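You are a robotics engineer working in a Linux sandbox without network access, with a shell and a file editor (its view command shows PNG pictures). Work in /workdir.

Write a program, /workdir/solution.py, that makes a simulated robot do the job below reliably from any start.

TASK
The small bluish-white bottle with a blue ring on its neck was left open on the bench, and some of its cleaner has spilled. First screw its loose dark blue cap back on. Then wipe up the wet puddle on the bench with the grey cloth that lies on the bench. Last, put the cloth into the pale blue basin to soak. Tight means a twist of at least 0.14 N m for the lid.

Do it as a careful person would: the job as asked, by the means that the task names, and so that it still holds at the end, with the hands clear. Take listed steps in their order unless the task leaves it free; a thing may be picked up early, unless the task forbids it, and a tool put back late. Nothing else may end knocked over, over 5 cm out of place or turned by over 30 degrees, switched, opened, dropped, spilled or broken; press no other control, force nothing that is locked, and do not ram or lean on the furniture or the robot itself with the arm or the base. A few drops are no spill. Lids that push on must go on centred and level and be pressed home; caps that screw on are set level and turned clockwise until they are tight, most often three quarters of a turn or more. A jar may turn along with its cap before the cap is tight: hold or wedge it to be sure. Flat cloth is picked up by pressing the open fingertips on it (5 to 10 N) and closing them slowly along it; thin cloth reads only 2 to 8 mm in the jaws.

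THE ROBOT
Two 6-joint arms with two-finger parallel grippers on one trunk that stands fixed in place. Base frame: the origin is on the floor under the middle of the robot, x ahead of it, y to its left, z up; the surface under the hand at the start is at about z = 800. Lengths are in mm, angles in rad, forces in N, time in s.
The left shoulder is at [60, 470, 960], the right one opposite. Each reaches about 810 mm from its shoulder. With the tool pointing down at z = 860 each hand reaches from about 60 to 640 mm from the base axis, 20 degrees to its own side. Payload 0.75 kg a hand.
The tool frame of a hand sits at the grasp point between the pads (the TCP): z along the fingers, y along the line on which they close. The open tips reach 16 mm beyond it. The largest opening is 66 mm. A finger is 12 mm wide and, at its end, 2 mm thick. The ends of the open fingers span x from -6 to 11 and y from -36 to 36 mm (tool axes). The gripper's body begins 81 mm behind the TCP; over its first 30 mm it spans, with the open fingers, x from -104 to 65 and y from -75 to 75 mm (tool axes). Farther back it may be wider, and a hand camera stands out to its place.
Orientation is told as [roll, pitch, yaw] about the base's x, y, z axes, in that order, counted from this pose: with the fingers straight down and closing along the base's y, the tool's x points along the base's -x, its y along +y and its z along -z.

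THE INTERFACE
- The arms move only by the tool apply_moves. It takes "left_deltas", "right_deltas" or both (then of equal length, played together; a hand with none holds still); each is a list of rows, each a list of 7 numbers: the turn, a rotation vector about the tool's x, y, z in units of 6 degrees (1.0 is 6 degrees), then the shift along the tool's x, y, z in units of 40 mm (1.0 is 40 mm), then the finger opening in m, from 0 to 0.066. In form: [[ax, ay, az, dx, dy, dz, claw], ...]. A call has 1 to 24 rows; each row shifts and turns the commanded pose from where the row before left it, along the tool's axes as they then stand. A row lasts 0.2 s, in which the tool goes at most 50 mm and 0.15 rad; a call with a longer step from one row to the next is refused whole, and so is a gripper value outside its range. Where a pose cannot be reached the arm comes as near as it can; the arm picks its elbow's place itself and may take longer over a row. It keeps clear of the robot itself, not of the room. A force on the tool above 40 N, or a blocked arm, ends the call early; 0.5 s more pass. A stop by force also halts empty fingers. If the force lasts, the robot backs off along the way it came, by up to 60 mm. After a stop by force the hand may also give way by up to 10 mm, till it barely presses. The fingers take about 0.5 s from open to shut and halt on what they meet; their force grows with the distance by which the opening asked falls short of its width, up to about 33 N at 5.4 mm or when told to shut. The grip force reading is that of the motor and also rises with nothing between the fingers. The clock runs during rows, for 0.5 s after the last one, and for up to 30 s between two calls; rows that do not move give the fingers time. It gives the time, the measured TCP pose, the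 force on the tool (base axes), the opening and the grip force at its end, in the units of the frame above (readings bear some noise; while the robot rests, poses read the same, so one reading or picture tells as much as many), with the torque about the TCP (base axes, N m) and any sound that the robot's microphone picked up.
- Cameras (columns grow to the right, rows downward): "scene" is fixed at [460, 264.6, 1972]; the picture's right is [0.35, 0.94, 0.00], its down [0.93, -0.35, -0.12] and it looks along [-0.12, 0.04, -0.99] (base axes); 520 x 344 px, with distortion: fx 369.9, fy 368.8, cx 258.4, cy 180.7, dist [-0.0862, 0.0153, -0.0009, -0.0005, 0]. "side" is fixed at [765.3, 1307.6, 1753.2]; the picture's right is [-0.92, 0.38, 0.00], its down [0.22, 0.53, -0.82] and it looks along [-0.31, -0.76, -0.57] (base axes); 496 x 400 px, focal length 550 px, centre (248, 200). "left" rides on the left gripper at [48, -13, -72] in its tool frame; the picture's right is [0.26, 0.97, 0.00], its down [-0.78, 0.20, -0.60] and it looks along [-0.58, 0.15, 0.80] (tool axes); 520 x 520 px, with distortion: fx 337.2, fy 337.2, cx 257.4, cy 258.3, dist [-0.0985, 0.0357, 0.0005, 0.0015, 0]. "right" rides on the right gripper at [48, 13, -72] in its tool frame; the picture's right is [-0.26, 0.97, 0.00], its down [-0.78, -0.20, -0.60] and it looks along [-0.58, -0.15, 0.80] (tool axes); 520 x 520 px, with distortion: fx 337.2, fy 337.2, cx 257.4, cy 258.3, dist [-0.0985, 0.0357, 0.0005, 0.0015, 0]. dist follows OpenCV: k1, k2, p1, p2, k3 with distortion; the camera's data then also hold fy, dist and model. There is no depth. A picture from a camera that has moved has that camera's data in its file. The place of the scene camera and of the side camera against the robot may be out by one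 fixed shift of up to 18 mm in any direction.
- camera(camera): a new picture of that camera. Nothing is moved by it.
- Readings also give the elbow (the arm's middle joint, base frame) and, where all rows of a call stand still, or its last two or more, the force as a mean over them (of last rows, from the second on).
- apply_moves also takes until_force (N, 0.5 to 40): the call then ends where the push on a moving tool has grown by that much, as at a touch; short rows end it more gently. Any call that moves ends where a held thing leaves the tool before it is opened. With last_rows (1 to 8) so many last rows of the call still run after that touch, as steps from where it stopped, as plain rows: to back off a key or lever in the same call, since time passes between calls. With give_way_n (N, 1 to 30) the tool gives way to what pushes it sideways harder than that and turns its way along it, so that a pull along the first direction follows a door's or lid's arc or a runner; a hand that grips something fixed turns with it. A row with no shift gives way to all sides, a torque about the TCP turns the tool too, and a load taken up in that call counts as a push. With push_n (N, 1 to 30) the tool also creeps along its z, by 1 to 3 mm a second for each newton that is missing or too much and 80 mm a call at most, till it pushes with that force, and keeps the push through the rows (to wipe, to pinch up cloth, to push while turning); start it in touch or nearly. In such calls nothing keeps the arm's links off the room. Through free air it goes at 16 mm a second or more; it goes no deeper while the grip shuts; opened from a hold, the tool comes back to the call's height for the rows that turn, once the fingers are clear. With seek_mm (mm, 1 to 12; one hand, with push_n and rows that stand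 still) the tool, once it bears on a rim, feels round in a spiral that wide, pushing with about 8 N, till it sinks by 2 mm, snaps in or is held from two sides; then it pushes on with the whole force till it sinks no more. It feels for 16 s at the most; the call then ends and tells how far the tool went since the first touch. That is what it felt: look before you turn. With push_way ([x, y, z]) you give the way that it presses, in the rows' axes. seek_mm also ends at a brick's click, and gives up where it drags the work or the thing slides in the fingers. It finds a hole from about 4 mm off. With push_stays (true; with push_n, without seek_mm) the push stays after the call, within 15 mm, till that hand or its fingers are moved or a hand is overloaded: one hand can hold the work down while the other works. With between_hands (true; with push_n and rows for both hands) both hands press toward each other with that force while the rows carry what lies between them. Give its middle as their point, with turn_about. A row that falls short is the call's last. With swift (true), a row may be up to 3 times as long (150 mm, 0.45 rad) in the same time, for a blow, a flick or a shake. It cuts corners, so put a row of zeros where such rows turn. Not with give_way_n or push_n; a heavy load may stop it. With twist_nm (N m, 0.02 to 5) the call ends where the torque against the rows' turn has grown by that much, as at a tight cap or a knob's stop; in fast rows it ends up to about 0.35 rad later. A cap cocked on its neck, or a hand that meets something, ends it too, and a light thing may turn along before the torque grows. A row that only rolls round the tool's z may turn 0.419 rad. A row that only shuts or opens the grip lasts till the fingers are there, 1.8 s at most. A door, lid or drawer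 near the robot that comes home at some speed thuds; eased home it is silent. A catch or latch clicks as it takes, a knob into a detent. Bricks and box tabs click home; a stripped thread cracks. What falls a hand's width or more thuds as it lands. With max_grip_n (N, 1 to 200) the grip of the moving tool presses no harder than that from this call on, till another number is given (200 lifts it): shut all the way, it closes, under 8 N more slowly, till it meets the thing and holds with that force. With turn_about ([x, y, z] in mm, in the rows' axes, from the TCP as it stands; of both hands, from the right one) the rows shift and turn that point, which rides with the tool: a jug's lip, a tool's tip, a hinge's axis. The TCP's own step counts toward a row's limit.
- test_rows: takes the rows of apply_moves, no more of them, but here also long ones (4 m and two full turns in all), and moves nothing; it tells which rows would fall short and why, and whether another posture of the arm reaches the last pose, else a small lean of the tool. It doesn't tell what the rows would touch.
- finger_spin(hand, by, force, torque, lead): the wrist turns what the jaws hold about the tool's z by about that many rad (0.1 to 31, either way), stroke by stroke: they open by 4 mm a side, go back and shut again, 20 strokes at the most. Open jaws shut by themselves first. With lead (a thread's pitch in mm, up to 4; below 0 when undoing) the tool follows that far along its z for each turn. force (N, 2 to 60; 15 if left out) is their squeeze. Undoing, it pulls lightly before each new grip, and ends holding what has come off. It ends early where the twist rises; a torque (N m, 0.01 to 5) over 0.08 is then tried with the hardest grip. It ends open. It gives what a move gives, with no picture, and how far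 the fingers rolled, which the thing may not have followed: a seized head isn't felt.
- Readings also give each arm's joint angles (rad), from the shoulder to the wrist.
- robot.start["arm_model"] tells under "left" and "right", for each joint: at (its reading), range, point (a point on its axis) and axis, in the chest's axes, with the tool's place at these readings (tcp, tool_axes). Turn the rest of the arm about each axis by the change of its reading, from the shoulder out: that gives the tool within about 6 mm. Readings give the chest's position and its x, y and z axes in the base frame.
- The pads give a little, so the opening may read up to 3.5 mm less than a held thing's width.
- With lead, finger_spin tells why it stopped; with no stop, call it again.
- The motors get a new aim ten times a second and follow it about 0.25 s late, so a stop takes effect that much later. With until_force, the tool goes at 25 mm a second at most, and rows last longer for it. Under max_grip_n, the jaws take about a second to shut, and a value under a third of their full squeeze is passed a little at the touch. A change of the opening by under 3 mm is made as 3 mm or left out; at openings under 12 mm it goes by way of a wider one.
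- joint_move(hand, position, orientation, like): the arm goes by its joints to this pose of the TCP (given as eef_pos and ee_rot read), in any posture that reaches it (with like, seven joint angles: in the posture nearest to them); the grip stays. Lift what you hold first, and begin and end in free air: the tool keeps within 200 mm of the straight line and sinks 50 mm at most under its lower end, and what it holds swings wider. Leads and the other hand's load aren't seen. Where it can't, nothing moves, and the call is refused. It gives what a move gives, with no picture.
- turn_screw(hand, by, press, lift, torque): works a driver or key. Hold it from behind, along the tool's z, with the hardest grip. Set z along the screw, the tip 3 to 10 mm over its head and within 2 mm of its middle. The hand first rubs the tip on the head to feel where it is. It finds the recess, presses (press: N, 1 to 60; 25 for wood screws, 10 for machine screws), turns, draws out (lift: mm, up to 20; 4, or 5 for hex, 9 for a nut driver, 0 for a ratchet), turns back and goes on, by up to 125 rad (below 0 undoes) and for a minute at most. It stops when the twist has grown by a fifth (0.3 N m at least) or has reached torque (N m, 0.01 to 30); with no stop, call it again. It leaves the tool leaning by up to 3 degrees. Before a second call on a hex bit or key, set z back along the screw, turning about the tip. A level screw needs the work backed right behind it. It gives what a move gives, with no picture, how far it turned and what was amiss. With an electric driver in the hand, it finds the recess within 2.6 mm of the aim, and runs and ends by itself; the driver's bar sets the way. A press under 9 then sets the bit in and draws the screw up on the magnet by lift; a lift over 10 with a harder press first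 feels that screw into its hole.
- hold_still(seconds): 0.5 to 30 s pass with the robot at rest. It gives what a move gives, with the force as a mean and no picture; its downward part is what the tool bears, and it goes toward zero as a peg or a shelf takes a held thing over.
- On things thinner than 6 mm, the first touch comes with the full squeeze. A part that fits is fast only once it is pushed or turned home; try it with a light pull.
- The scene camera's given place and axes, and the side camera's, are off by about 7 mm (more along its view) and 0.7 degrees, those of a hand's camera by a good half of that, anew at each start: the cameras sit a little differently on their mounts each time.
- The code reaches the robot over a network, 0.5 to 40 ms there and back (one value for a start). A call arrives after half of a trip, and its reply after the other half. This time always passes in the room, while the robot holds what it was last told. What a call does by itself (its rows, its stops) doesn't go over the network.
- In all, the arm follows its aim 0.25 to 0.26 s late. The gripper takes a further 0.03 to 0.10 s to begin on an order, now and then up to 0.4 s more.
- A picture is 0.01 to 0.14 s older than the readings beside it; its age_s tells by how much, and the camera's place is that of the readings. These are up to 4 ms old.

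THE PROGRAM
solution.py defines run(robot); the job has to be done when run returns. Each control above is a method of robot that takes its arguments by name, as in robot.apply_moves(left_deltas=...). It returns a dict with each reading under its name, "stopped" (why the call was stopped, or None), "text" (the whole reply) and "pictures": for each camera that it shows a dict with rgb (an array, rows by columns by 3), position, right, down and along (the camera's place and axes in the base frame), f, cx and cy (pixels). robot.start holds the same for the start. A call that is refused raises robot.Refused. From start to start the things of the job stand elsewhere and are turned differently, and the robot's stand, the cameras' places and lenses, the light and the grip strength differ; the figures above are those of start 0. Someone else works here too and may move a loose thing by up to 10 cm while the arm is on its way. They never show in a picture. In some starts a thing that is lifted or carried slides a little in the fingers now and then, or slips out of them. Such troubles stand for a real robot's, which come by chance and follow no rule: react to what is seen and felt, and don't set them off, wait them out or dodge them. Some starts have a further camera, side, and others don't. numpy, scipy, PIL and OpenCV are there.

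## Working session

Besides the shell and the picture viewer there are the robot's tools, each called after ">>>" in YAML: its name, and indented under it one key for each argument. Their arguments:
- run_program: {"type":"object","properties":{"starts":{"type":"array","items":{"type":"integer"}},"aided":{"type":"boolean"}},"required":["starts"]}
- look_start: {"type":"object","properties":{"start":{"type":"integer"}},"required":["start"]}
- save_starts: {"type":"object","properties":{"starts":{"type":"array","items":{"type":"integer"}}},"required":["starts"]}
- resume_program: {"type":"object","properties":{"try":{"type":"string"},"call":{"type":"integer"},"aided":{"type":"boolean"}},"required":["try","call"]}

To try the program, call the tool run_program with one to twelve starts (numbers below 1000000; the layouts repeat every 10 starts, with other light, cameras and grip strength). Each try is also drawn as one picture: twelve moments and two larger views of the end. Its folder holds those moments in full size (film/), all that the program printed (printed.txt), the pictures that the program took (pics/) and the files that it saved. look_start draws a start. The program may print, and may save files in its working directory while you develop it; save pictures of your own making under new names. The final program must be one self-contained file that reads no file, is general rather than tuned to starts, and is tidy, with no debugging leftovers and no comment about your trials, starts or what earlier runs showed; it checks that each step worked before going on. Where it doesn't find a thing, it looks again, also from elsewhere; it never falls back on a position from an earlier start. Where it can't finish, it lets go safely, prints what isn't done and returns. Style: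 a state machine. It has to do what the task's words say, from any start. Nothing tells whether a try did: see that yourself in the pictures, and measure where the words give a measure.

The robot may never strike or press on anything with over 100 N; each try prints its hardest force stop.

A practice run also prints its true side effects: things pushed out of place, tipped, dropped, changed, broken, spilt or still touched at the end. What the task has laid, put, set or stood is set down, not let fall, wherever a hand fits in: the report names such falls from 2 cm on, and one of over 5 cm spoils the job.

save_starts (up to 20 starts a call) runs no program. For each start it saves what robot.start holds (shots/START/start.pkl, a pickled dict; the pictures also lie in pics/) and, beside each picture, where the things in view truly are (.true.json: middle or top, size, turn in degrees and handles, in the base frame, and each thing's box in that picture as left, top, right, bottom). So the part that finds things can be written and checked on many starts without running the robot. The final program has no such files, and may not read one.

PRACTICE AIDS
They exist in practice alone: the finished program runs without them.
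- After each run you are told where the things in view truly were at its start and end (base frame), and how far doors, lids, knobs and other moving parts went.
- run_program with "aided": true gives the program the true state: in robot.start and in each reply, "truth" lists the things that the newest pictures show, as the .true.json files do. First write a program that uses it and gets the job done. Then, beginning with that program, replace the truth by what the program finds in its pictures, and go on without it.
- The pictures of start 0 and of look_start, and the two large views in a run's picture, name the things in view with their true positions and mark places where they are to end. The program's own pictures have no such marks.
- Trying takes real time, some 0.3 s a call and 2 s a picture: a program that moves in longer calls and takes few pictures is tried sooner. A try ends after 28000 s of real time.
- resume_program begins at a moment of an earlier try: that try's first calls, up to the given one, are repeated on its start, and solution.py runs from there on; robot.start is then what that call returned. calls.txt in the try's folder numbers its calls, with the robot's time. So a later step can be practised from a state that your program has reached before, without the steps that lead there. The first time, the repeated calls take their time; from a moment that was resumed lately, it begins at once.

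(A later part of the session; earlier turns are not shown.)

View /workdir/my/sheet37_0.png

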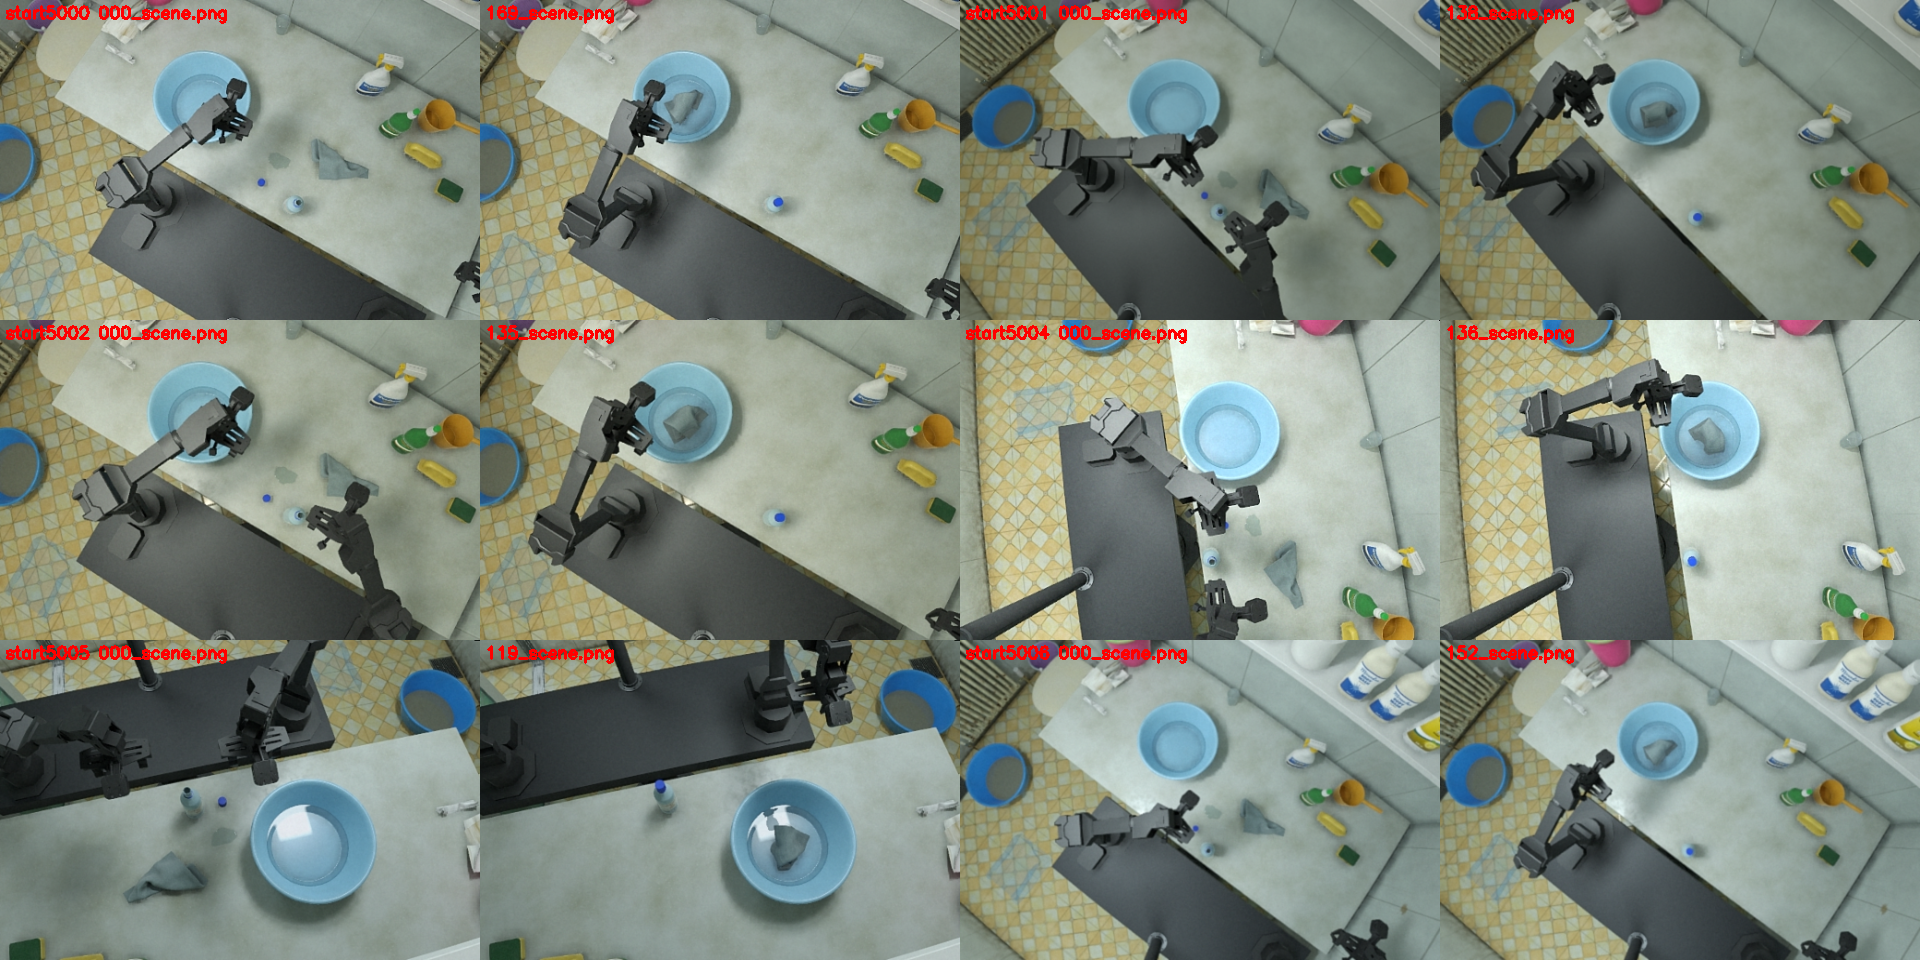

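View /workdir/my/sheet37_1.png

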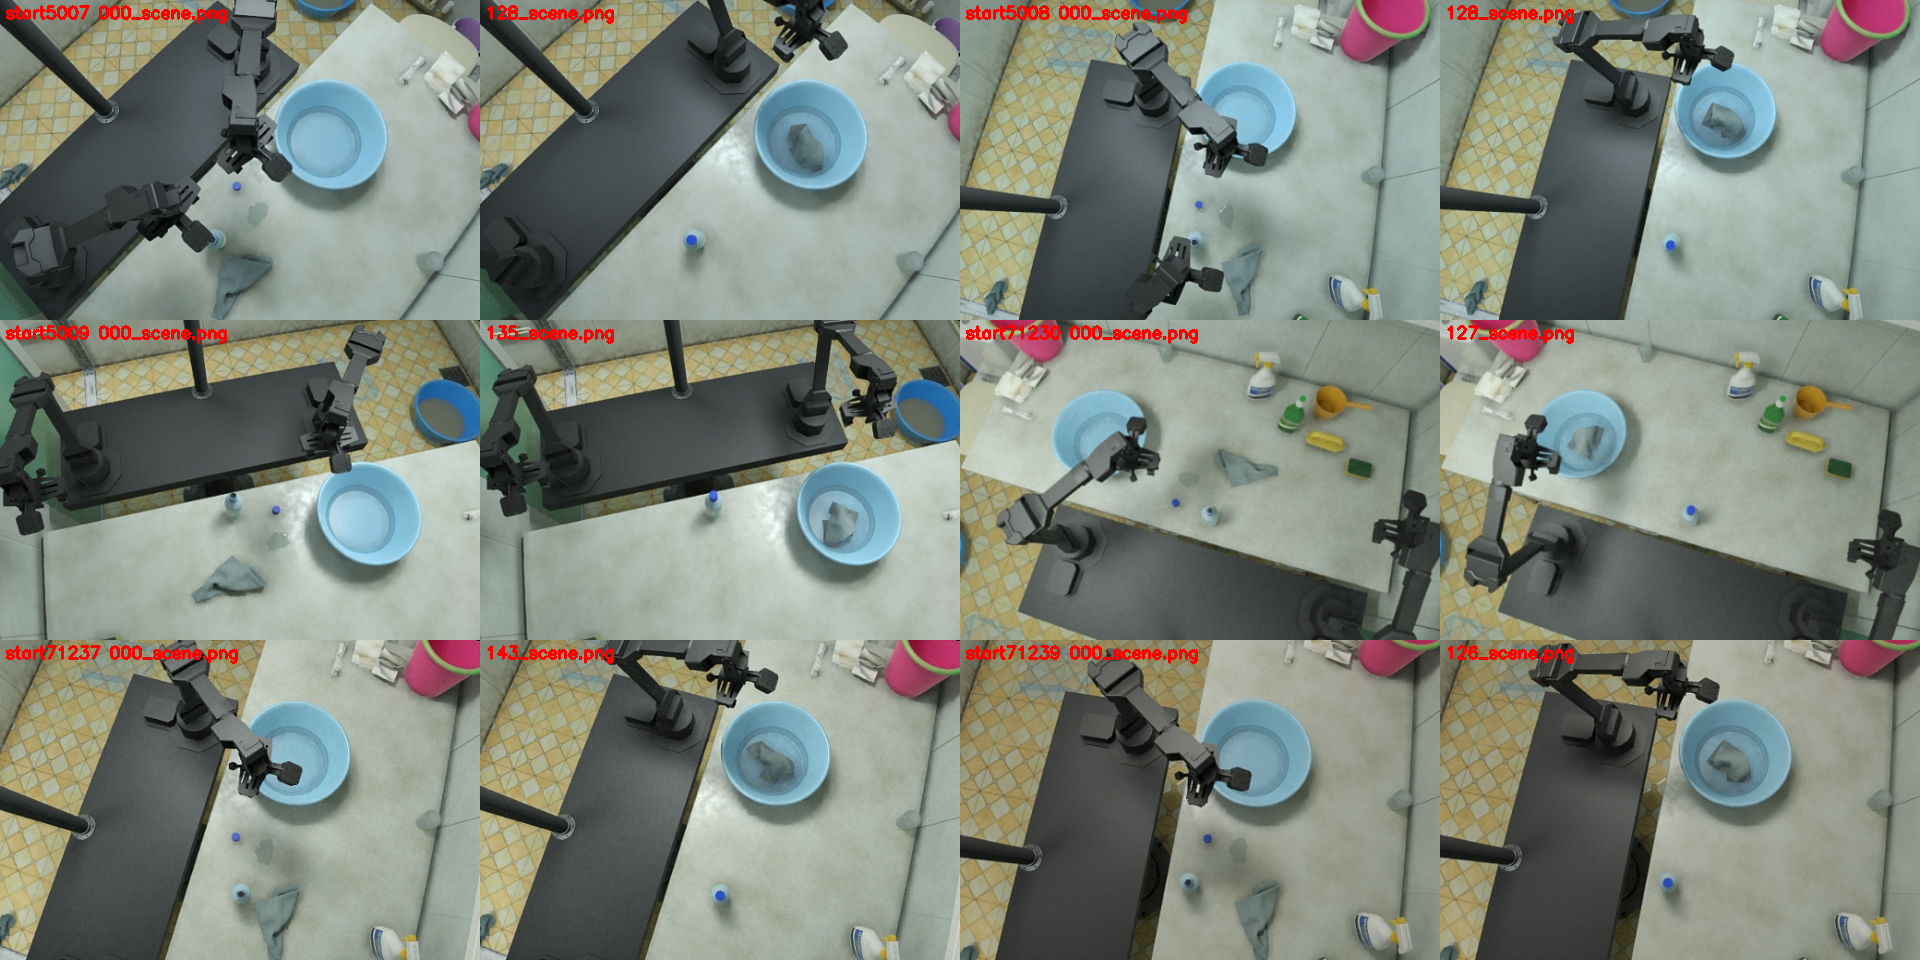

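```bash
cd /workdir; cat src/d_job.py
```

```text
# ---------------------------------------------------------------- the job

TRAVEL = BENCH + 245  # the height of the TCP at which the fingers clear the bottle
NECK_SPAN = 505.0  # from the left shoulder: so far the left hand can stand upright over the neck
LEANS = (0, 0.2, 0.4, 0.58, 0.75, -0.2, -0.4, -0.62)  # with these the hand's body stays off the bench
WIPING_ROOM = 125.0  # from the bottle to the puddle's middle
TWIST = 0.25  # N m beyond the wrist's own friction, well over what counts as tight


class Places:
    """Where the things are. The scene camera's error is learnt from the left hand's close looks."""

    def __init__(self):
        self.sightings, self.errors = {}, []

    def __getitem__(self, name):
        place, viewpoint = self.sightings[name]
        return place + self.correction(viewpoint)

    def correction(self, viewpoint):
        return np.median(self.errors, 0) if viewpoint == "scene" and self.errors else np.zeros(3)

    def note(self, name, place, viewpoint=None):
        self.sightings[name] = place, viewpoint

    def shift(self, name, way):
        place, viewpoint = self.sightings[name]
        self.note(name, place + way, viewpoint)

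    def confirm(self, name, place):
        seen, viewpoint = self.sightings[name]
        if viewpoint == "scene" and distances(place, seen) < 45:
            self.errors.append(level(place - seen))
        self.note(name, place)

    def rings(self):
        """The bottle and the basin's wall as stacks of upright rings."""
        stacks = dict(bottle=[(-30, 30, 0, 130), (-22, 22, 130, 142), (-15, 15, 142, 190)],
                      basin=[(100, 145, 0, 55), (125, 168, 55, 95), (148, BASIN_RADIUS, 95, BASIN_HEIGHT)])
        return [(*self[name][:2], inner, outer, BENCH + bottom, BENCH + top)
                for name, stack in stacks.items() for inner, outer, bottom, top in stack]


class Job:
    """The state machine. Each state is a method that returns the next state, or raises Trouble."""

    def __init__(self, robot):
        self.rig = Rig(robot)
        self.left, self.right = self.rig.left, self.rig.right
        self.places = Places()
        self.viewpoints = [camera for camera in ("scene", "side") if camera in robot.start["pictures"]]
        self.viewpoints += [(self.right, 0.95), (self.left, -0.7), (self.left, -0.1), (self.right, 0.5)]
        self.seated = self.capped = self.wiped = self.soaked = False
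        self.home = None  # the right hand's place when it took the bottle, for as long as that is not back
        self.cap_in_hand = None  # in the left tool's axes
        self.turned = 0.0  # how far the cap has been screwed on
        self.turnovers = self.missed_pinches = self.wipes = 0
        self.doubted_cloth = None  # where the cloth was thought to lie when a hand did not see it there

    def run(self):
        state, troubles = self.prepare, Counter()
        for _ in range(100):
            try:
                state = state()
            except Trouble as trouble:
                print(f"{state.__name__}: {trouble}")
                troubles[state] += 1
                state = self.recover if troubles[state] <= 5 and sum(troubles.values()) <= 16 else None
            if state is None:
                break
        self.let_go()
        steps = {"screwing the cap on": self.capped, "wiping up the puddle": self.wiped,
                 "putting the cloth in the basin": self.soaked, "putting the bottle back": self.home is None}
        left_over = [step for step, done in steps.items() if not done]
        print("Not done: " + ", ".join(left_over) + "." if left_over else "The job is done.")

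    # ------------------------------------------------------------ looking and keeping clear

    def overviews(self):
        """The bench as the fixed cameras show it, and then as each free hand's camera does from high up."""
        for viewpoint in self.viewpoints:
            if isinstance(viewpoint, str):
                yield viewpoint, Overview(View(self.rig.call("camera", camera=viewpoint)["pictures"][viewpoint]))
                continue
            hand, yaw = viewpoint
            if not hand.holds:
                hand.travel(at_height(hand.shoulder + 340 * heading(yaw), BENCH + 380), leaning_axes(yaw, 0.25))
                view = hand.look()
                self.park(hand)
                yield viewpoint, Overview(view)

    def sight(self, viewpoint, overview):
        """The places of the solid things in an overview, which is left with the bare bench."""
        basin = overview.basin()
        if basin is not None:
            overview.hide(np.vstack([Round(basin, UP).rims(200, BASIN_HEIGHT), Round(basin, UP).rims(135, 0)]))
        if self.right.holds == "bottle":
            bottle = self.places["bottle"] - self.places.correction(viewpoint)
        else:
            bottle = overview.bottle(self.seated)
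        if bottle is not None:
            overview.hide(Round(bottle, UP).rims(BODY_RADIUS + 5, 0, 135))
            overview.hide(Round(bottle, UP).rims(CAP_RADIUS + 4, 135, 190))
        cloth = overview.cloth()
        if cloth is None and basin is not None and self.capped:
            cloth = overview.cloth_in(basin)
        places = dict(basin=basin, cap=overview.cap(), cloth=cloth, bottle=None if self.right.holds else bottle)
        return {name: place for name, place in places.items() if place is not None}

    def search(self, *wanted):
        """Looks from one viewpoint after another for the wanted things and notes all it sees; gives the missing."""
        seen, clearest = set(), 0
        for viewpoint, overview in self.overviews():
            for name, place in self.sight(viewpoint, overview).items():
                if name not in seen:
                    self.places.note(name, place, viewpoint)
                    seen.add(name)
            if "puddle" in wanted and "puddle" not in seen:
                puddle, clearness = overview.puddle()
                if clearness > clearest:
                    self.places.note("puddle", puddle, viewpoint)
                    self.places.note("still wet", puddle, viewpoint)
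                    clearest = clearness
                if clearness >= 0.6:
                    seen.add("puddle")
            if seen >= set(wanted):
                break
        return set(wanted) - seen - ({"puddle"} if clearest else set())

    def find(self, *wanted):
        missing = self.search(*wanted)
        if missing:
            raise Trouble("cannot find the " + ", the ".join(sorted(missing)))

    def keep_track(self, viewpoint, overview):
        """Follows the bottle and the basin in an overview, in case someone has moved them."""
        for name, place in self.sight(viewpoint, overview).items():
            if name in ("bottle", "basin"):
                moved = distances(place + self.places.correction(viewpoint), self.places[name])
                if (20 if viewpoint == "scene" else 50) < moved < 140:
                    self.places.note(name, place, viewpoint)

    def room(self, hand, tcp, axes, opening=OPEN, shifts=(0, 0, 0)):
        """How near a hand comes to anything on its way down to a pose, or to each of several shifted ones."""
        other = self.right if hand is self.left else self.left
        balls = np.vstack([hand.balls(tcp - back * axes[:, 2], axes, opening) for back in (0, 30, 60, 100)])
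        return clearance(shifted(balls, shifts), self.places.rings(), other.balls(other.tcp, other.axes, other.opening))

    def free_spot(self, near, span, gap):
        """The nearest spot within the left hand's span that leaves a gap to the bottle and the basin."""
        spots = GRID[36:160:4, ::4].reshape(-1, 3)
        lack = [distances(spots, self.left.shoulder) - span, 330 - distances(spots, self.left.shoulder),
                gap + BODY_RADIUS - distances(spots, self.places["bottle"]),
                gap + BASIN_RADIUS - distances(spots, self.places["basin"])]
        if not self.capped:
            lack.append(80 - distances(spots, self.places["puddle"].mean(0)))
        return spots[np.argmin(distances(spots, near) + 10 * np.maximum(lack, 0).sum(0))]

    def rise(self, hand):
        """Backs out along the fingers and goes up to where the hand clears everything."""
        if hand.tcp[2] < TRAVEL - 100:
            hand.travel(hand.tcp - 90 * hand.axes[:, 2], pace=20)
        if hand.tcp[2] < TRAVEL - 10:
            hand.travel(at_height(hand.tcp, TRAVEL), pace=25)

    def park(self, hand):
        """Rises, draws in and swings to a place beside the work."""
        self.rise(hand)
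        if hand.tcp[2] < TRAVEL + 50:
            inward = -hand.outward(hand.tcp) * np.clip(hand.span(hand.tcp) - 400, 0, 80)
            hand.travel(at_height(hand.tcp + inward, TRAVEL + 65))
        place = at_height(hand.shoulder + [190, 0, 0], BENCH + 350)
        if length(hand.tcp - place) > 30:
            hand.change_posture(place, FINGERS_DOWN, [0, -0.3, 0, 1.5, 0, 1.9, 0])

    def lay_down(self, hand):
        """Sets the cap or the cloth down on a free spot."""
        if hand.opening > 1.5:
            self.rise(hand)
            if hand.holds == "cap":
                spot = self.free_spot(hand.tcp, 430, 115) + 22 * UP
                axes = self.cap_pose(spot, lambda axes: self.unrest(spot, axes @ self.cap_in_hand.axis))
            else:
                spot = self.free_spot(hand.tcp, 600, 115) + 50 * UP
                axes = hand.tipped(spot, hand.facing(spot))
            self.carry(hand, at_height(spot - 60 * axes[:, 2], TRAVEL), axes)
            hand.move(spot + 15 * UP, hand.tipped(spot + 15 * UP, axes), pace=20, near_z=12)
            hand.press(3, [hand.row()] * 10)
        hand.grip(OPEN)
        hand.holds = None

    def carry(self, hand, tcp, axes):
        """Carries a thing to a pose; the hanging cloth goes round the bottle if that is in the way."""
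        bottle, way = self.places["bottle"], level(tcp - hand.tcp)
        share = level(bottle - hand.tcp) @ way / max(way @ way, 1)
        beside = level(hand.tcp + share * way - bottle)
        if hand.holds == "cloth" and 0 < share < 1 and length(beside) < 125:
            bend = at_height(bottle + 135 * unit(beside), tcp[2])
            hand.travel(bend, hand.facing(bend), pace=30)
        hand.travel(tcp, axes, pace=30)
        self.check_hold(hand)

    def check_hold(self, hand):
        if hand.opening < 2:
            raise Trouble(f"the {hand.holds} is not in the fingers")

    def let_go(self, keep_bottle=False):
        """Sets down what the hands hold, and parks them."""
        for hand in (self.left,) if keep_bottle else (self.left, self.right):
            try:
                if hand.holds == "bottle":
                    self.set_bottle_back()
                elif hand.holds:
                    self.lay_down(hand)
            except Trouble as trouble:
                print(f"setting down the {hand.holds}: {trouble}")
            try:
                if hand.claw < OPEN:
                    hand.grip(OPEN, rows=4)
                hand.holds = None
                self.park(hand)
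            except Trouble as trouble:
                print(f"parking the {hand.name} hand: {trouble}")

    # ------------------------------------------------------------ states: getting ready

    def prepare(self):
        for hand in (self.left, self.right):
            self.park(hand)
            for yaw in (0, 0.5, 0.9, 0.25):
                if yaw:
                    place = at_height(hand.shoulder + 320 * heading(-hand.side * yaw), BENCH + 310)
                    hand.travel(place, hand.facing(place))
                if hand.calibrate():
                    break
            else:
                raise Trouble(f"the {hand.name} camera does not show the fingers")
            self.park(hand)
        return self.survey

    def survey(self):
        """Looks the bench over and takes up the job where it stands."""
        if self.right.holds:
            if self.capped:
                return self.release_bottle
            return self.regrip_cap if self.seated or self.search("cap") else self.pick_cap
        if not self.capped:
            self.find("bottle", "basin", *([] if "puddle" in self.places.sightings else ["puddle"]))
            return self.hold_bottle
        self.find("bottle", "basin", "cloth")
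        if self.wipes and not self.wiped:
            self.look_at_puddle()
        self.soaked = not self.must_wipe() and distances(self.places["cloth"], self.places["basin"]).max() < 120
        if self.soaked:
            return None if self.home is None else self.hold_bottle
        return self.hold_bottle if self.crowds_puddle(self.places["bottle"]) else self.pick_cloth

    def recover(self):
        """Empties and parks the hands, all but a sound hold on the bottle, and begins again with a look."""
        self.let_go(keep_bottle=self.right.holds == "bottle" and self.right.opening > 45 and not self.capped)
        return self.prepare if self.left.mount is None or self.right.mount is None else self.survey

    # ------------------------------------------------------------ states: the bottle

    def hold_bottle(self):
        """The right hand takes the bottle round its body, from the side."""
        hand = self.right
        bottle = Round(self.places["bottle"] - FOOT * UP, UP)

        def pose(back):
            axes = tool_axes(hand.outward(bottle.origin) - 0.17 * UP, -UP)
            return bottle.at(-65) - min(back, hand.span(bottle.origin) - 290) * axes[:, 2], axes

        tcp, axes = pose(150)
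        hand.change_posture(at_height(tcp, TRAVEL), axes, [bearing(hand.outward(tcp)), -0.3, 0, 2.6, 0, -1, 0])
        earlier = None
        for back, within in ((160, 140), (110, 30), (60, 15)):
            hand.move(*pose(back), near=3, near_z=12)
            found = (find_capped_bottle if self.seated else find_bottle)(hand.look(), bottle, within)
            if found is None:
                raise Trouble("the bottle is not where it was seen")
            bottle = hand.square(hand.plumb(found), *earlier) if earlier else hand.plumb(found)
            earlier = hand.tcp, bottle.origin
        hand.move(*pose(30), near=1.5, near_z=12)
        hand.move(*pose(0), near=1.5, near_z=12, pace=12)
        hand.grip(0, force=15, rows=6)
        if not 48 < hand.opening < 63:
            raise Trouble("the right hand missed the bottle")
        hand.holds = "bottle"
        if self.home is None:
            self.home = hand.tcp
        if distances(bottle.origin, self.places["bottle"]) > 40:
            self.places.note("bottle", at_height(bottle.origin, BENCH))
        return self.survey

    def slide_bottle(self, place):
        hand, start = self.right, self.right.tcp
        goal = start + level(place - self.places["bottle"])
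        for _ in range(4):
            if distances(goal, hand.tcp) < 4 or hand.step(at_height(goal, hand.tcp[2]), pace=8):
                break
        self.places.shift("bottle", level(hand.tcp - start))
< truncated lines 303-389 >
...raise Trouble("the bottle does not show")
        bottle = self.left.plumb(found)
        self.places.confirm("bottle", at_height(bottle.origin, BENCH))
        return bottle

    def grip_cap(self, cap, axes):
        """Comes in on the cap, with looks on the way, and grips it; None if it is the other way round."""
        hand = self.left

        def before(distance):
            return cap.origin + 8 * UP - distance * axes[:, 2]

        for distance in (102, 37):
            if before(distance)[2] < hand.tcp[2] + 20:
                hand.move(before(distance), hand.tipped(before(distance), axes), near=3, near_z=10)
                view = hand.look()
                found = self.see_cap(cap, 30, view)
                if is_reversed(view, found):
                    return None
                cap = Round(found.origin, cap.axis)
        hand.claw = 50
        hand.move(before(17), axes, near=1.2, near_z=6, pace=10)
        hand.move(before(0), axes, near=1.2, near_z=2, pace=10)
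        hand.grip(0, force=20, rows=6)
        if not 22 < hand.opening < 31:
            raise Trouble("the left hand missed the cap")
        self.cap_in_hand = Round(-8 * UP @ axes, cap.axis @ axes)
        return cap

    def lift_cap(self):
        """Lifts the cap. One that is not upright in the fingers is set down better, to be taken again."""
        hand = self.left
        hand.holds = "cap"
        self.rise(hand)
        self.check_hold(hand)
        if angle_between(self.cap_in_hand.axis, -UP) < 0.1:
            return self.seat_cap
        self.turnovers += 1
        if self.turnovers > 8:
            raise Trouble("the cap does not stand upright")
        self.lay_down(hand)
        self.park(hand)
        return self.survey

    def pick_cap(self):
        hand, place = self.left, self.places["cap"]
        towards = wrapped(bearing(self.places["bottle"] - place) - bearing(hand.outward(place)))
        hand.travel(at_height(place, TRAVEL + 30), hand.facing(place, np.clip(towards, -2.5, 2.5)))
        self.see_bottle(hand.look(), 100)
        cap = find_loose_cap(hand.look(), self.places["cap"], 140)
        if cap is None:
            raise Trouble("the cap is not where it was seen")
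        cap = Round(at_height(cap.origin, place[2]), cap.axis)
        bottle = self.places["bottle"]
        if distances(bottle, cap.origin) < 105:
            self.places.confirm("cap", cap.origin)
            self.slide_bottle(self.spot_for_bottle(lambda spot: distances(spot, cap.origin) > 120, bottle))
        likelier = -cap.axis if cap.axis @ hand.outward(place) > 0 else cap.axis
        for cap.axis in (likelier, -likelier):
            axes = self.cap_grip(cap)
            hand.travel(at_height(cap.origin - 100 * axes[:, 2], TRAVEL), axes)
            gripped = self.grip_cap(cap, axes)
            if gripped:
                self.places.confirm("cap", gripped.origin)
                return self.lift_cap
            self.rise(hand)
        raise Trouble("cannot tell the cap's ends apart")

    def see_held_cap(self, view):
        """Measures where the cap sits in the fingers, and leaves it out of the view."""
        hand = self.left
        self.check_hold(hand)
        cap = self.see_cap(Round(hand.tcp + hand.axes @ self.cap_in_hand.origin, -hand.axes[:, 2]), 20, view)
        view.cover(cap.rims(CAP_RADIUS, -CAP_HEIGHT / 2, CAP_HEIGHT / 2))
        self.cap_in_hand = Round((cap.origin - hand.tcp) @ hand.axes, cap.axis @ hand.axes)
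        x, _, z = self.cap_in_hand.origin
        if abs(x) > 5 or z > 19 or angle_between(self.cap_in_hand.axis, -UP) > 0.14:
            raise Trouble("the cap has slid in the fingers")

    def seat_cap(self):
        """Lines the cap up with the neck by sight while it sinks; where it meets the rim, it rises and tries again."""
        hand = self.left
        hand.grip(0)
        self.bring_neck_in_reach()
        axes = hand.facing(self.places["bottle"], 2.3)
        hand.travel(at_height(self.places["bottle"], TRAVEL + 5) - 15 * axes[:, 0], axes, pace=30)
        bottle, aim = None, np.zeros(3)

        def offset():
            return hand.tcp + hand.axes @ self.cap_in_hand.at(-CAP_HEIGHT / 2) - bottle.at(MOUTH)

        for _ in range(50):
            view = hand.look()
            self.see_held_cap(view)
            found = bottle and best_fit(view, bottle, bottle_curves, (1,), 0.03)
            bottle = hand.plumb(found) if found and found.support["all"] > 0.6 else self.see_bottle(view, 60)
            aside, gap = level(offset()) - aim, offset()[2]
            if gap < 11 and length(aside) < 0.8:
                hand.step(hand.tcp - max(gap + 6, 3) * UP, pace=3)
                for _ in range(3 if offset()[2] < -0.5 else 0):
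                    hand.press(5, [hand.row()] * 8)
                    if offset()[2] < -15:
                        hand.holds, self.seated = None, True
                        return self.tighten
                aim = np.clip(0.6 * aim - 0.4 * level(offset()), -0.8, 0.8)
                hand.move(hand.tcp + (22 - offset()[2]) * UP, pace=10, near=5)
            elif gap < 3.5:
                hand.move(hand.tcp + (22 - gap) * UP, pace=10, near=5)
            else:
                hand.step(hand.tcp - aside - max(0.45 * (gap - 10), 1.5) * UP, axes if gap > 25 else None, pace=6)
        raise Trouble("the cap does not go onto the neck")

    def regrip_cap(self):
        """Takes hold again of a cap that is on the neck; one that was not set there is lifted and set anew."""
        hand = self.left
        self.bring_neck_in_reach()
        cap = Round(self.places["bottle"] + (CAP_SEAT - FOOT) * UP, UP)
        axes = hand.facing(cap.origin, 2.3)
        hand.travel(at_height(cap.origin, TRAVEL + 10), axes)
        cap = find_cap(hand.look(), cap, 60)
        if cap is None or not self.grip_cap(Round(cap.origin, UP), axes):
            self.seated, self.turned = False, 0.0
            raise Trouble("cannot find the cap")
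        return self.tighten if self.seated else self.lift_cap

    def twist(self):
        return -float(self.left.read("ft_torque") @ self.left.axes[:, 2])

    def tighten(self):
        """Turns the cap clockwise, stroke by stroke, till it takes the full twist."""
        hand = self.left
        self.right.grip(0, force=28)
        hand.grip(0)
        friction, resists = None, 0
        while friction is None or self.twist() < friction + TWIST:
            if self.turned > 5 * np.pi:
                raise Trouble("the cap does not get tight")
            roll = hand.joints[6]
            rows = int((roll - hand.limits[6, 0] - 0.1) / 0.1)
            if rows < 1:
                hand.grip(45)
                hand.play([hand.row(rotation=(0, 0, -0.4))] * 7)
                hand.grip(0, rows=5)
                continue
            if resists:
                hand.play([hand.row(rotation=(0, 0, 0.035))])
                resists -= 1
            elif hand.play([hand.row(rotation=(0, 0, 0.1))] * min(rows, 24 if friction else 8),
                           push_n=4, twist_nm=0.16):
                resists = 16
            self.turned += max(roll - hand.joints[6], 0.01)
            friction = friction or np.clip(self.twist(), 0.04, 0.2)
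            if self.twist() > friction + 0.1:
                resists = max(resists, 2)
        if self.turned < 2:
            hand.play([hand.row(rotation=(0, 0, -0.1))] * int(10 * self.turned + 3))
            hand.holds, self.seated, self.turned = "cap", False, 0.0
            raise Trouble("the cap has gone on askew")
        cap = Round(hand.tcp + 7 * hand.axes[:, 2], UP)
        hand.grip(50)
        hand.travel(hand.tcp + 45 * UP, pace=15)
        self.see_cap(cap, 15)
        self.capped, hand.claw = True, OPEN
        self.park(hand)
        return self.release_bottle

    # ------------------------------------------------------------ states: the cloth

    def cloth_grip(self, hand):
        """A pose, near the cloth's middle, at which a hand can pinch it, and how far that is from the middle."""
        cloth = self.places["cloth"]
        middle = at_height(cloth.mean(0), BENCH + 22)
        shifts = np.array(sorted(cloth - cloth.mean(0), key=length)[::len(cloth) // 80 + 1])
        spare = 12 * self.missed_pinches * (hand is self.left)
        best, least = (None, None, np.inf), np.inf
        for cost, swerve, lean in sorted((70 * lean ** 2 + 15 * abs(swerve), swerve, lean)
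                                         for swerve in 0.35 * np.arange(-8, 9) for lean in 0.07 * np.arange(-6, 13)):
            if cost > least:
                break
            axes = leaning_axes(bearing(hand.outward(middle)) + swerve, lean)
            for shift in shifts[self.room(hand, middle, axes, OPEN, shifts) > 20]:
                tcp = middle + shift
                if cost + length(shift) < least and hand.reaches(tcp, axes, spare) and hand.gets_to(tcp, axes):
                    best, least = (tcp, axes, length(shift)), cost + length(shift)
        return best

    def pinch_cloth(self, hand, tcp, axes):
        """Presses the open fingertips on the cloth, closes them slowly and lifts it."""
        hover, middle = tcp - 130 * axes[:, 2], self.places["cloth"].mean(0)
        hand.travel(at_height(hover - 40 * hand.outward(hover), TRAVEL + 20), axes)
        hand.travel(at_height(hover, max(hover[2], TRAVEL - 60)), axes)
        hand.move(hover, hand.tipped(hover, axes), near_z=12)
        looked_again = self.doubted_cloth is not None and distances(middle, self.doubted_cloth) < 15
        if not looked_again and not Overview(hand.look()).cloth_at(tcp):
            self.doubted_cloth = middle
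            raise Trouble("the cloth is not where it was seen")
        self.missed_pinches += 1
        hand.move(tcp - 30 * axes[:, 2], axes, pace=15, near=5, near_z=12)
        hand.step(tcp + 12 * UP, axes, pace=8)
        hand.press(7, [hand.row()] * 10)
        rows = []
        for hand.claw in np.r_[np.linspace(60, 0, 11), 0, 0, 0]:
            rows.append(hand.row())
        if hand.press(7, rows, max_grip_n=200):
            hand.grip(0)
        hand.holds = "cloth"
        self.rise(hand)
        self.check_hold(hand)
        self.missed_pinches = 0

    def pick_cloth(self):
        tcp, axes, off_middle = self.cloth_grip(self.left)
        if off_middle > 60:
            return self.fetch_cloth
        self.pinch_cloth(self.left, tcp, axes)
        return self.wipe if self.must_wipe() else self.soak

    def fetch_cloth(self):
        """The right hand brings a far cloth to where the left one can take it."""
        tcp, axes, _ = self.cloth_grip(self.right)
        if tcp is None:
            raise Trouble("the cloth is out of reach")
        self.pinch_cloth(self.right, tcp, axes)
        self.lay_down(self.right)
        self.park(self.right)
        return self.survey

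    def must_wipe(self):
        return not self.wiped and self.wipes < 5

    def wiping_way(self):
        """Axes and points for a stroke across the puddle, a round along its edge and a stroke back, clear of things."""
        hand, puddle = self.left, self.places["still wet"]
        middle = at_height(puddle.mean(0), BENCH + 33)
        radius = np.clip(np.percentile(distances(puddle, middle), 80), 20, 60)
        spots = middle + np.mgrid[-100:101:5, -100:101:5, 0:1].reshape(3, -1).T
        outward = hand.outward(middle)
        angles = bearing(outward) + np.linspace(np.pi, 4 * np.pi, 37)
        edge = middle + radius * np.array([heading(angle) for angle in angles])
        wanted = np.vstack([np.linspace(middle + 1.4 * radius * outward, edge[0], 10), edge,
                            np.linspace(edge[-1], middle - 1.4 * radius * outward, 10)])
        options = []
        for roll in np.arange(-2.4, 2.5, 0.15):
            axes = hand.tipped(wanted[0] + 30 * UP, hand.facing(middle, roll))
            balls = shifted(hand.balls(middle, axes, 15), spots - middle)
            free = spots[(clearance(balls, self.places.rings()) > 12) & (distances(spots, self.places["bottle"]) > 110)
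                         & (distances(spots, self.places["basin"]) > BASIN_RADIUS)]
            if len(free):
                gaps = distances(wanted[:, None], free)
                options.append((gaps.min(1).mean() + abs(roll), axes, free[gaps.argmin(1)]))
        if not options:
            raise Trouble("there is no room to wipe")
        return min(options, key=lambda option: option[0])[1:]

    def wipe(self):
        hand = self.left
        self.keep_track(*next(self.overviews()))
        if self.crowds_puddle(self.places["bottle"], -15):
            raise Trouble("the bottle stands too near the puddle")
        axes, way = self.wiping_way()
        self.carry(hand, at_height(way[0], max(hand.tcp[2], TRAVEL) - 20), axes)
        hand.move(way[0] + 30 * UP, axes, pace=20, near_z=12)
        hand.press(6, [hand.row()] * 14)
        self.check_hold(hand)
        way = way + level(hand.tcp - way[0]) * np.linspace(1, 0, len(way))[:, None] ** 8
        way = np.vstack([np.linspace(a, b, int(length(b - a) / 10) + 1, endpoint=False) for a, b in zip(way, way[1:])])
        stopped = hand.press(6, hand.rows([(point, hand.axes) for point in way]))
        if stopped:
            raise Trouble(f"the wiping was stopped: {stopped}")
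        self.rise(hand)
        self.check_hold(hand)
        self.wipes += 1
        return self.inspect

    def over_basin(self):
        hand, tcp = self.left, self.places["basin"] + 370 * UP
        if length(hand.tcp - tcp) > 30:
            hand.travel(at_height(hand.tcp, tcp[2] - 30), pace=30)
            self.carry(hand, tcp, hand.facing(tcp))

    def look_at_puddle(self):
        """Looks for what is left of the puddle, from the first viewpoint that shows its place."""
        for viewpoint, overview in self.overviews():
            self.keep_track(viewpoint, overview)
            place = cells(self.places["puddle"] - self.places.correction(viewpoint))
            if overview.wetness()[1][grow(place, 8)].mean() > 0.8:
                left_over, _ = overview.puddle(100, grow(place, 22))
                self.wiped = left_over is None
                if not self.wiped:
                    self.places.note("still wet", left_over, viewpoint)
                return

    def inspect(self):
        self.over_basin()
        self.look_at_puddle()
        return self.wipe if self.must_wipe() else self.soak

    def soak(self):
        """Lowers the cloth to the bottom of the basin and lets go."""
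        hand = self.left
        self.over_basin()
        basin = self.places["basin"]
        hand.travel(basin + 220 * UP, hand.facing(basin), pace=25)
        hand.move(basin + 62 * UP, hand.tipped(basin + 62 * UP, hand.facing(basin)), pace=15, near_z=10)
        hand.grip(OPEN, rows=5)
        hand.holds = None
        self.park(hand)
        return self.survey


def run(robot):
    Job(robot).run()
```

```bash
cd /workdir; for d in runs/037_*; do echo -n "$(basename $d) $(tail -1 $d/calls.txt | cut -d' ' -f2)s  "; awk '{c=($4=="camera")?"c":($4=="joint_move")?"J":"m"; printf "%s",c}' $d/calls.txt; echo; cmp $d/solution.py solution.py; done; cat runs/037_*/printed.txt | sort | uniq -c; grep -nE "open\(|pickle|truth|imwrite|np\.save|np\.load|import " solution.py
```

```text
037_start5000 205.1s  JcJccJmmcmmcmcmmmcmccmmmcmcmmmmmmmcmcmcmcmcmcmcmcmcmcmcmcmcmcmcmmcmcmcmmmcmcmcmcmcmcmcmcmmmmmmmmmmmcmmJmmmmJcmmmcmmmmmmmcmmmmmmmmmmmmmcmmmmmmmJc
037_start5001 173.2s  JcJccJmcmmcmmcmmmcmccmmmmcmcmmmmmmmmmmmmmmmcmcmcmcmcmcmmmmmmmmmmmmmcmmJmmmmmmmmJcmmmcmmmmmmmmcmmmmmmmmmmmmmcmmmmmmJc
037_start5002 175.6s  JcJccJmmcmmcmcmmmmmmcmccmmmcmcmmmmmmmmmmmmmcmcmcmcmcmmmmmmmmmmmmmcmmJmmmmmmmmJcmmmcmmmmmmmcmmmmmmmmmmmmcmmmmmmJc
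037_start5004 174.4s  JcJccJmmcmmcmcmmmmmmmcmccmmmmcmcmmmmmmmcmcmcmcmcmcmcmcmcmcmmmmmmmmmmmcmmJmmmmJcmmmcmmmmmmmcmmmmmmmmmmmmmcmmmmmmJc
037_start5005 159.3s  JcJccJmcmmcmcmmmcmccmmmmcmcmmmmmmmcmcmcmcmcmmmmmmmmmmmcmmJmmmmmJcmmmcmmmmmmmcmmmmmmmmmmmmcmmmmmmJc
037_start5006 187.2s  JcJccJmmcmmcmmcmmmmmmmcmccmmmmmcmcmmmmmmmmmcmcmcmcmcmmcmcmcmcmcmcmcmmmmmmmmmmmcmmJmmmmmmmmJcmmmcmmmmmmmmcmmmmmmmmmmmmmcmmmmmmmJc
037_start5007 167.5s  JcJccJmcmmcmcmmmcmccmmcmcmmmmmmmmmmmmcmcmcmcmmmmmmmmmmmcmmJmmmmmmmmmmJcmmmcmmmmmmmcmmmmmmmmmmmmmcmmmmmmmJc
037_start5008 165.3s  JcJccJmcmmcmcmmmmcmccmmcmcmmmmmmmmcmcmcmcmcmcmcmmmmmmmmmmmcmmJmmmmmmmmmJcmmmcmmmmmmmcmmmmmmmmmmmmcmmmmmmJc
037_start5009 169.1s  JcJccJmmcmmcmcmmmmmmmcmccmmmcmmcmmmmmmmmcmcmcmcmcmcmcmmmmmmmmmmcmmJmmmmmmmmmmJcmmmcmmmmmmmcmmmmmmmmmmmmmcmmmmmmJc
037_start71230 163.5s  JcJccJmcmmcmcmmmcmccmmcmcmmmmmmmmcmcmcmcmcmcmcmcmmmmmmmmmmmmcmmJmmmmJcmmmcmmmmmmmcmmmmmmmmmmmmmcmmmmmmmJc
037_start71237 181.9s  JcJccJmcmmcmcmmmcmccmmmcmcmmmmmmmmmmmcmcmcmcmcmcmcmcmcmcmcmmmmmmmmmmmcmmJmmmmmmmmmmJcmmmcmmmmmmmcmmmmmmmmmmmmmcmmmmmmJc
037_start71239 163.1s  JcJccJmcmmcmmcmmmcmccmmmcmcmmmmmmmmcmcmcmcmcmmmmmmmmmmmcmmJmmmmmmmmmJcmmmcmmmmmmmcmmmmmmmmmmmmmcmmmmmmJc
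     12 The job is done.
8:from collections import Counter
10:import cv2
11:import numpy as np
12:from scipy import ndimage
13:from scipy.spatial.transform import Rotation
```

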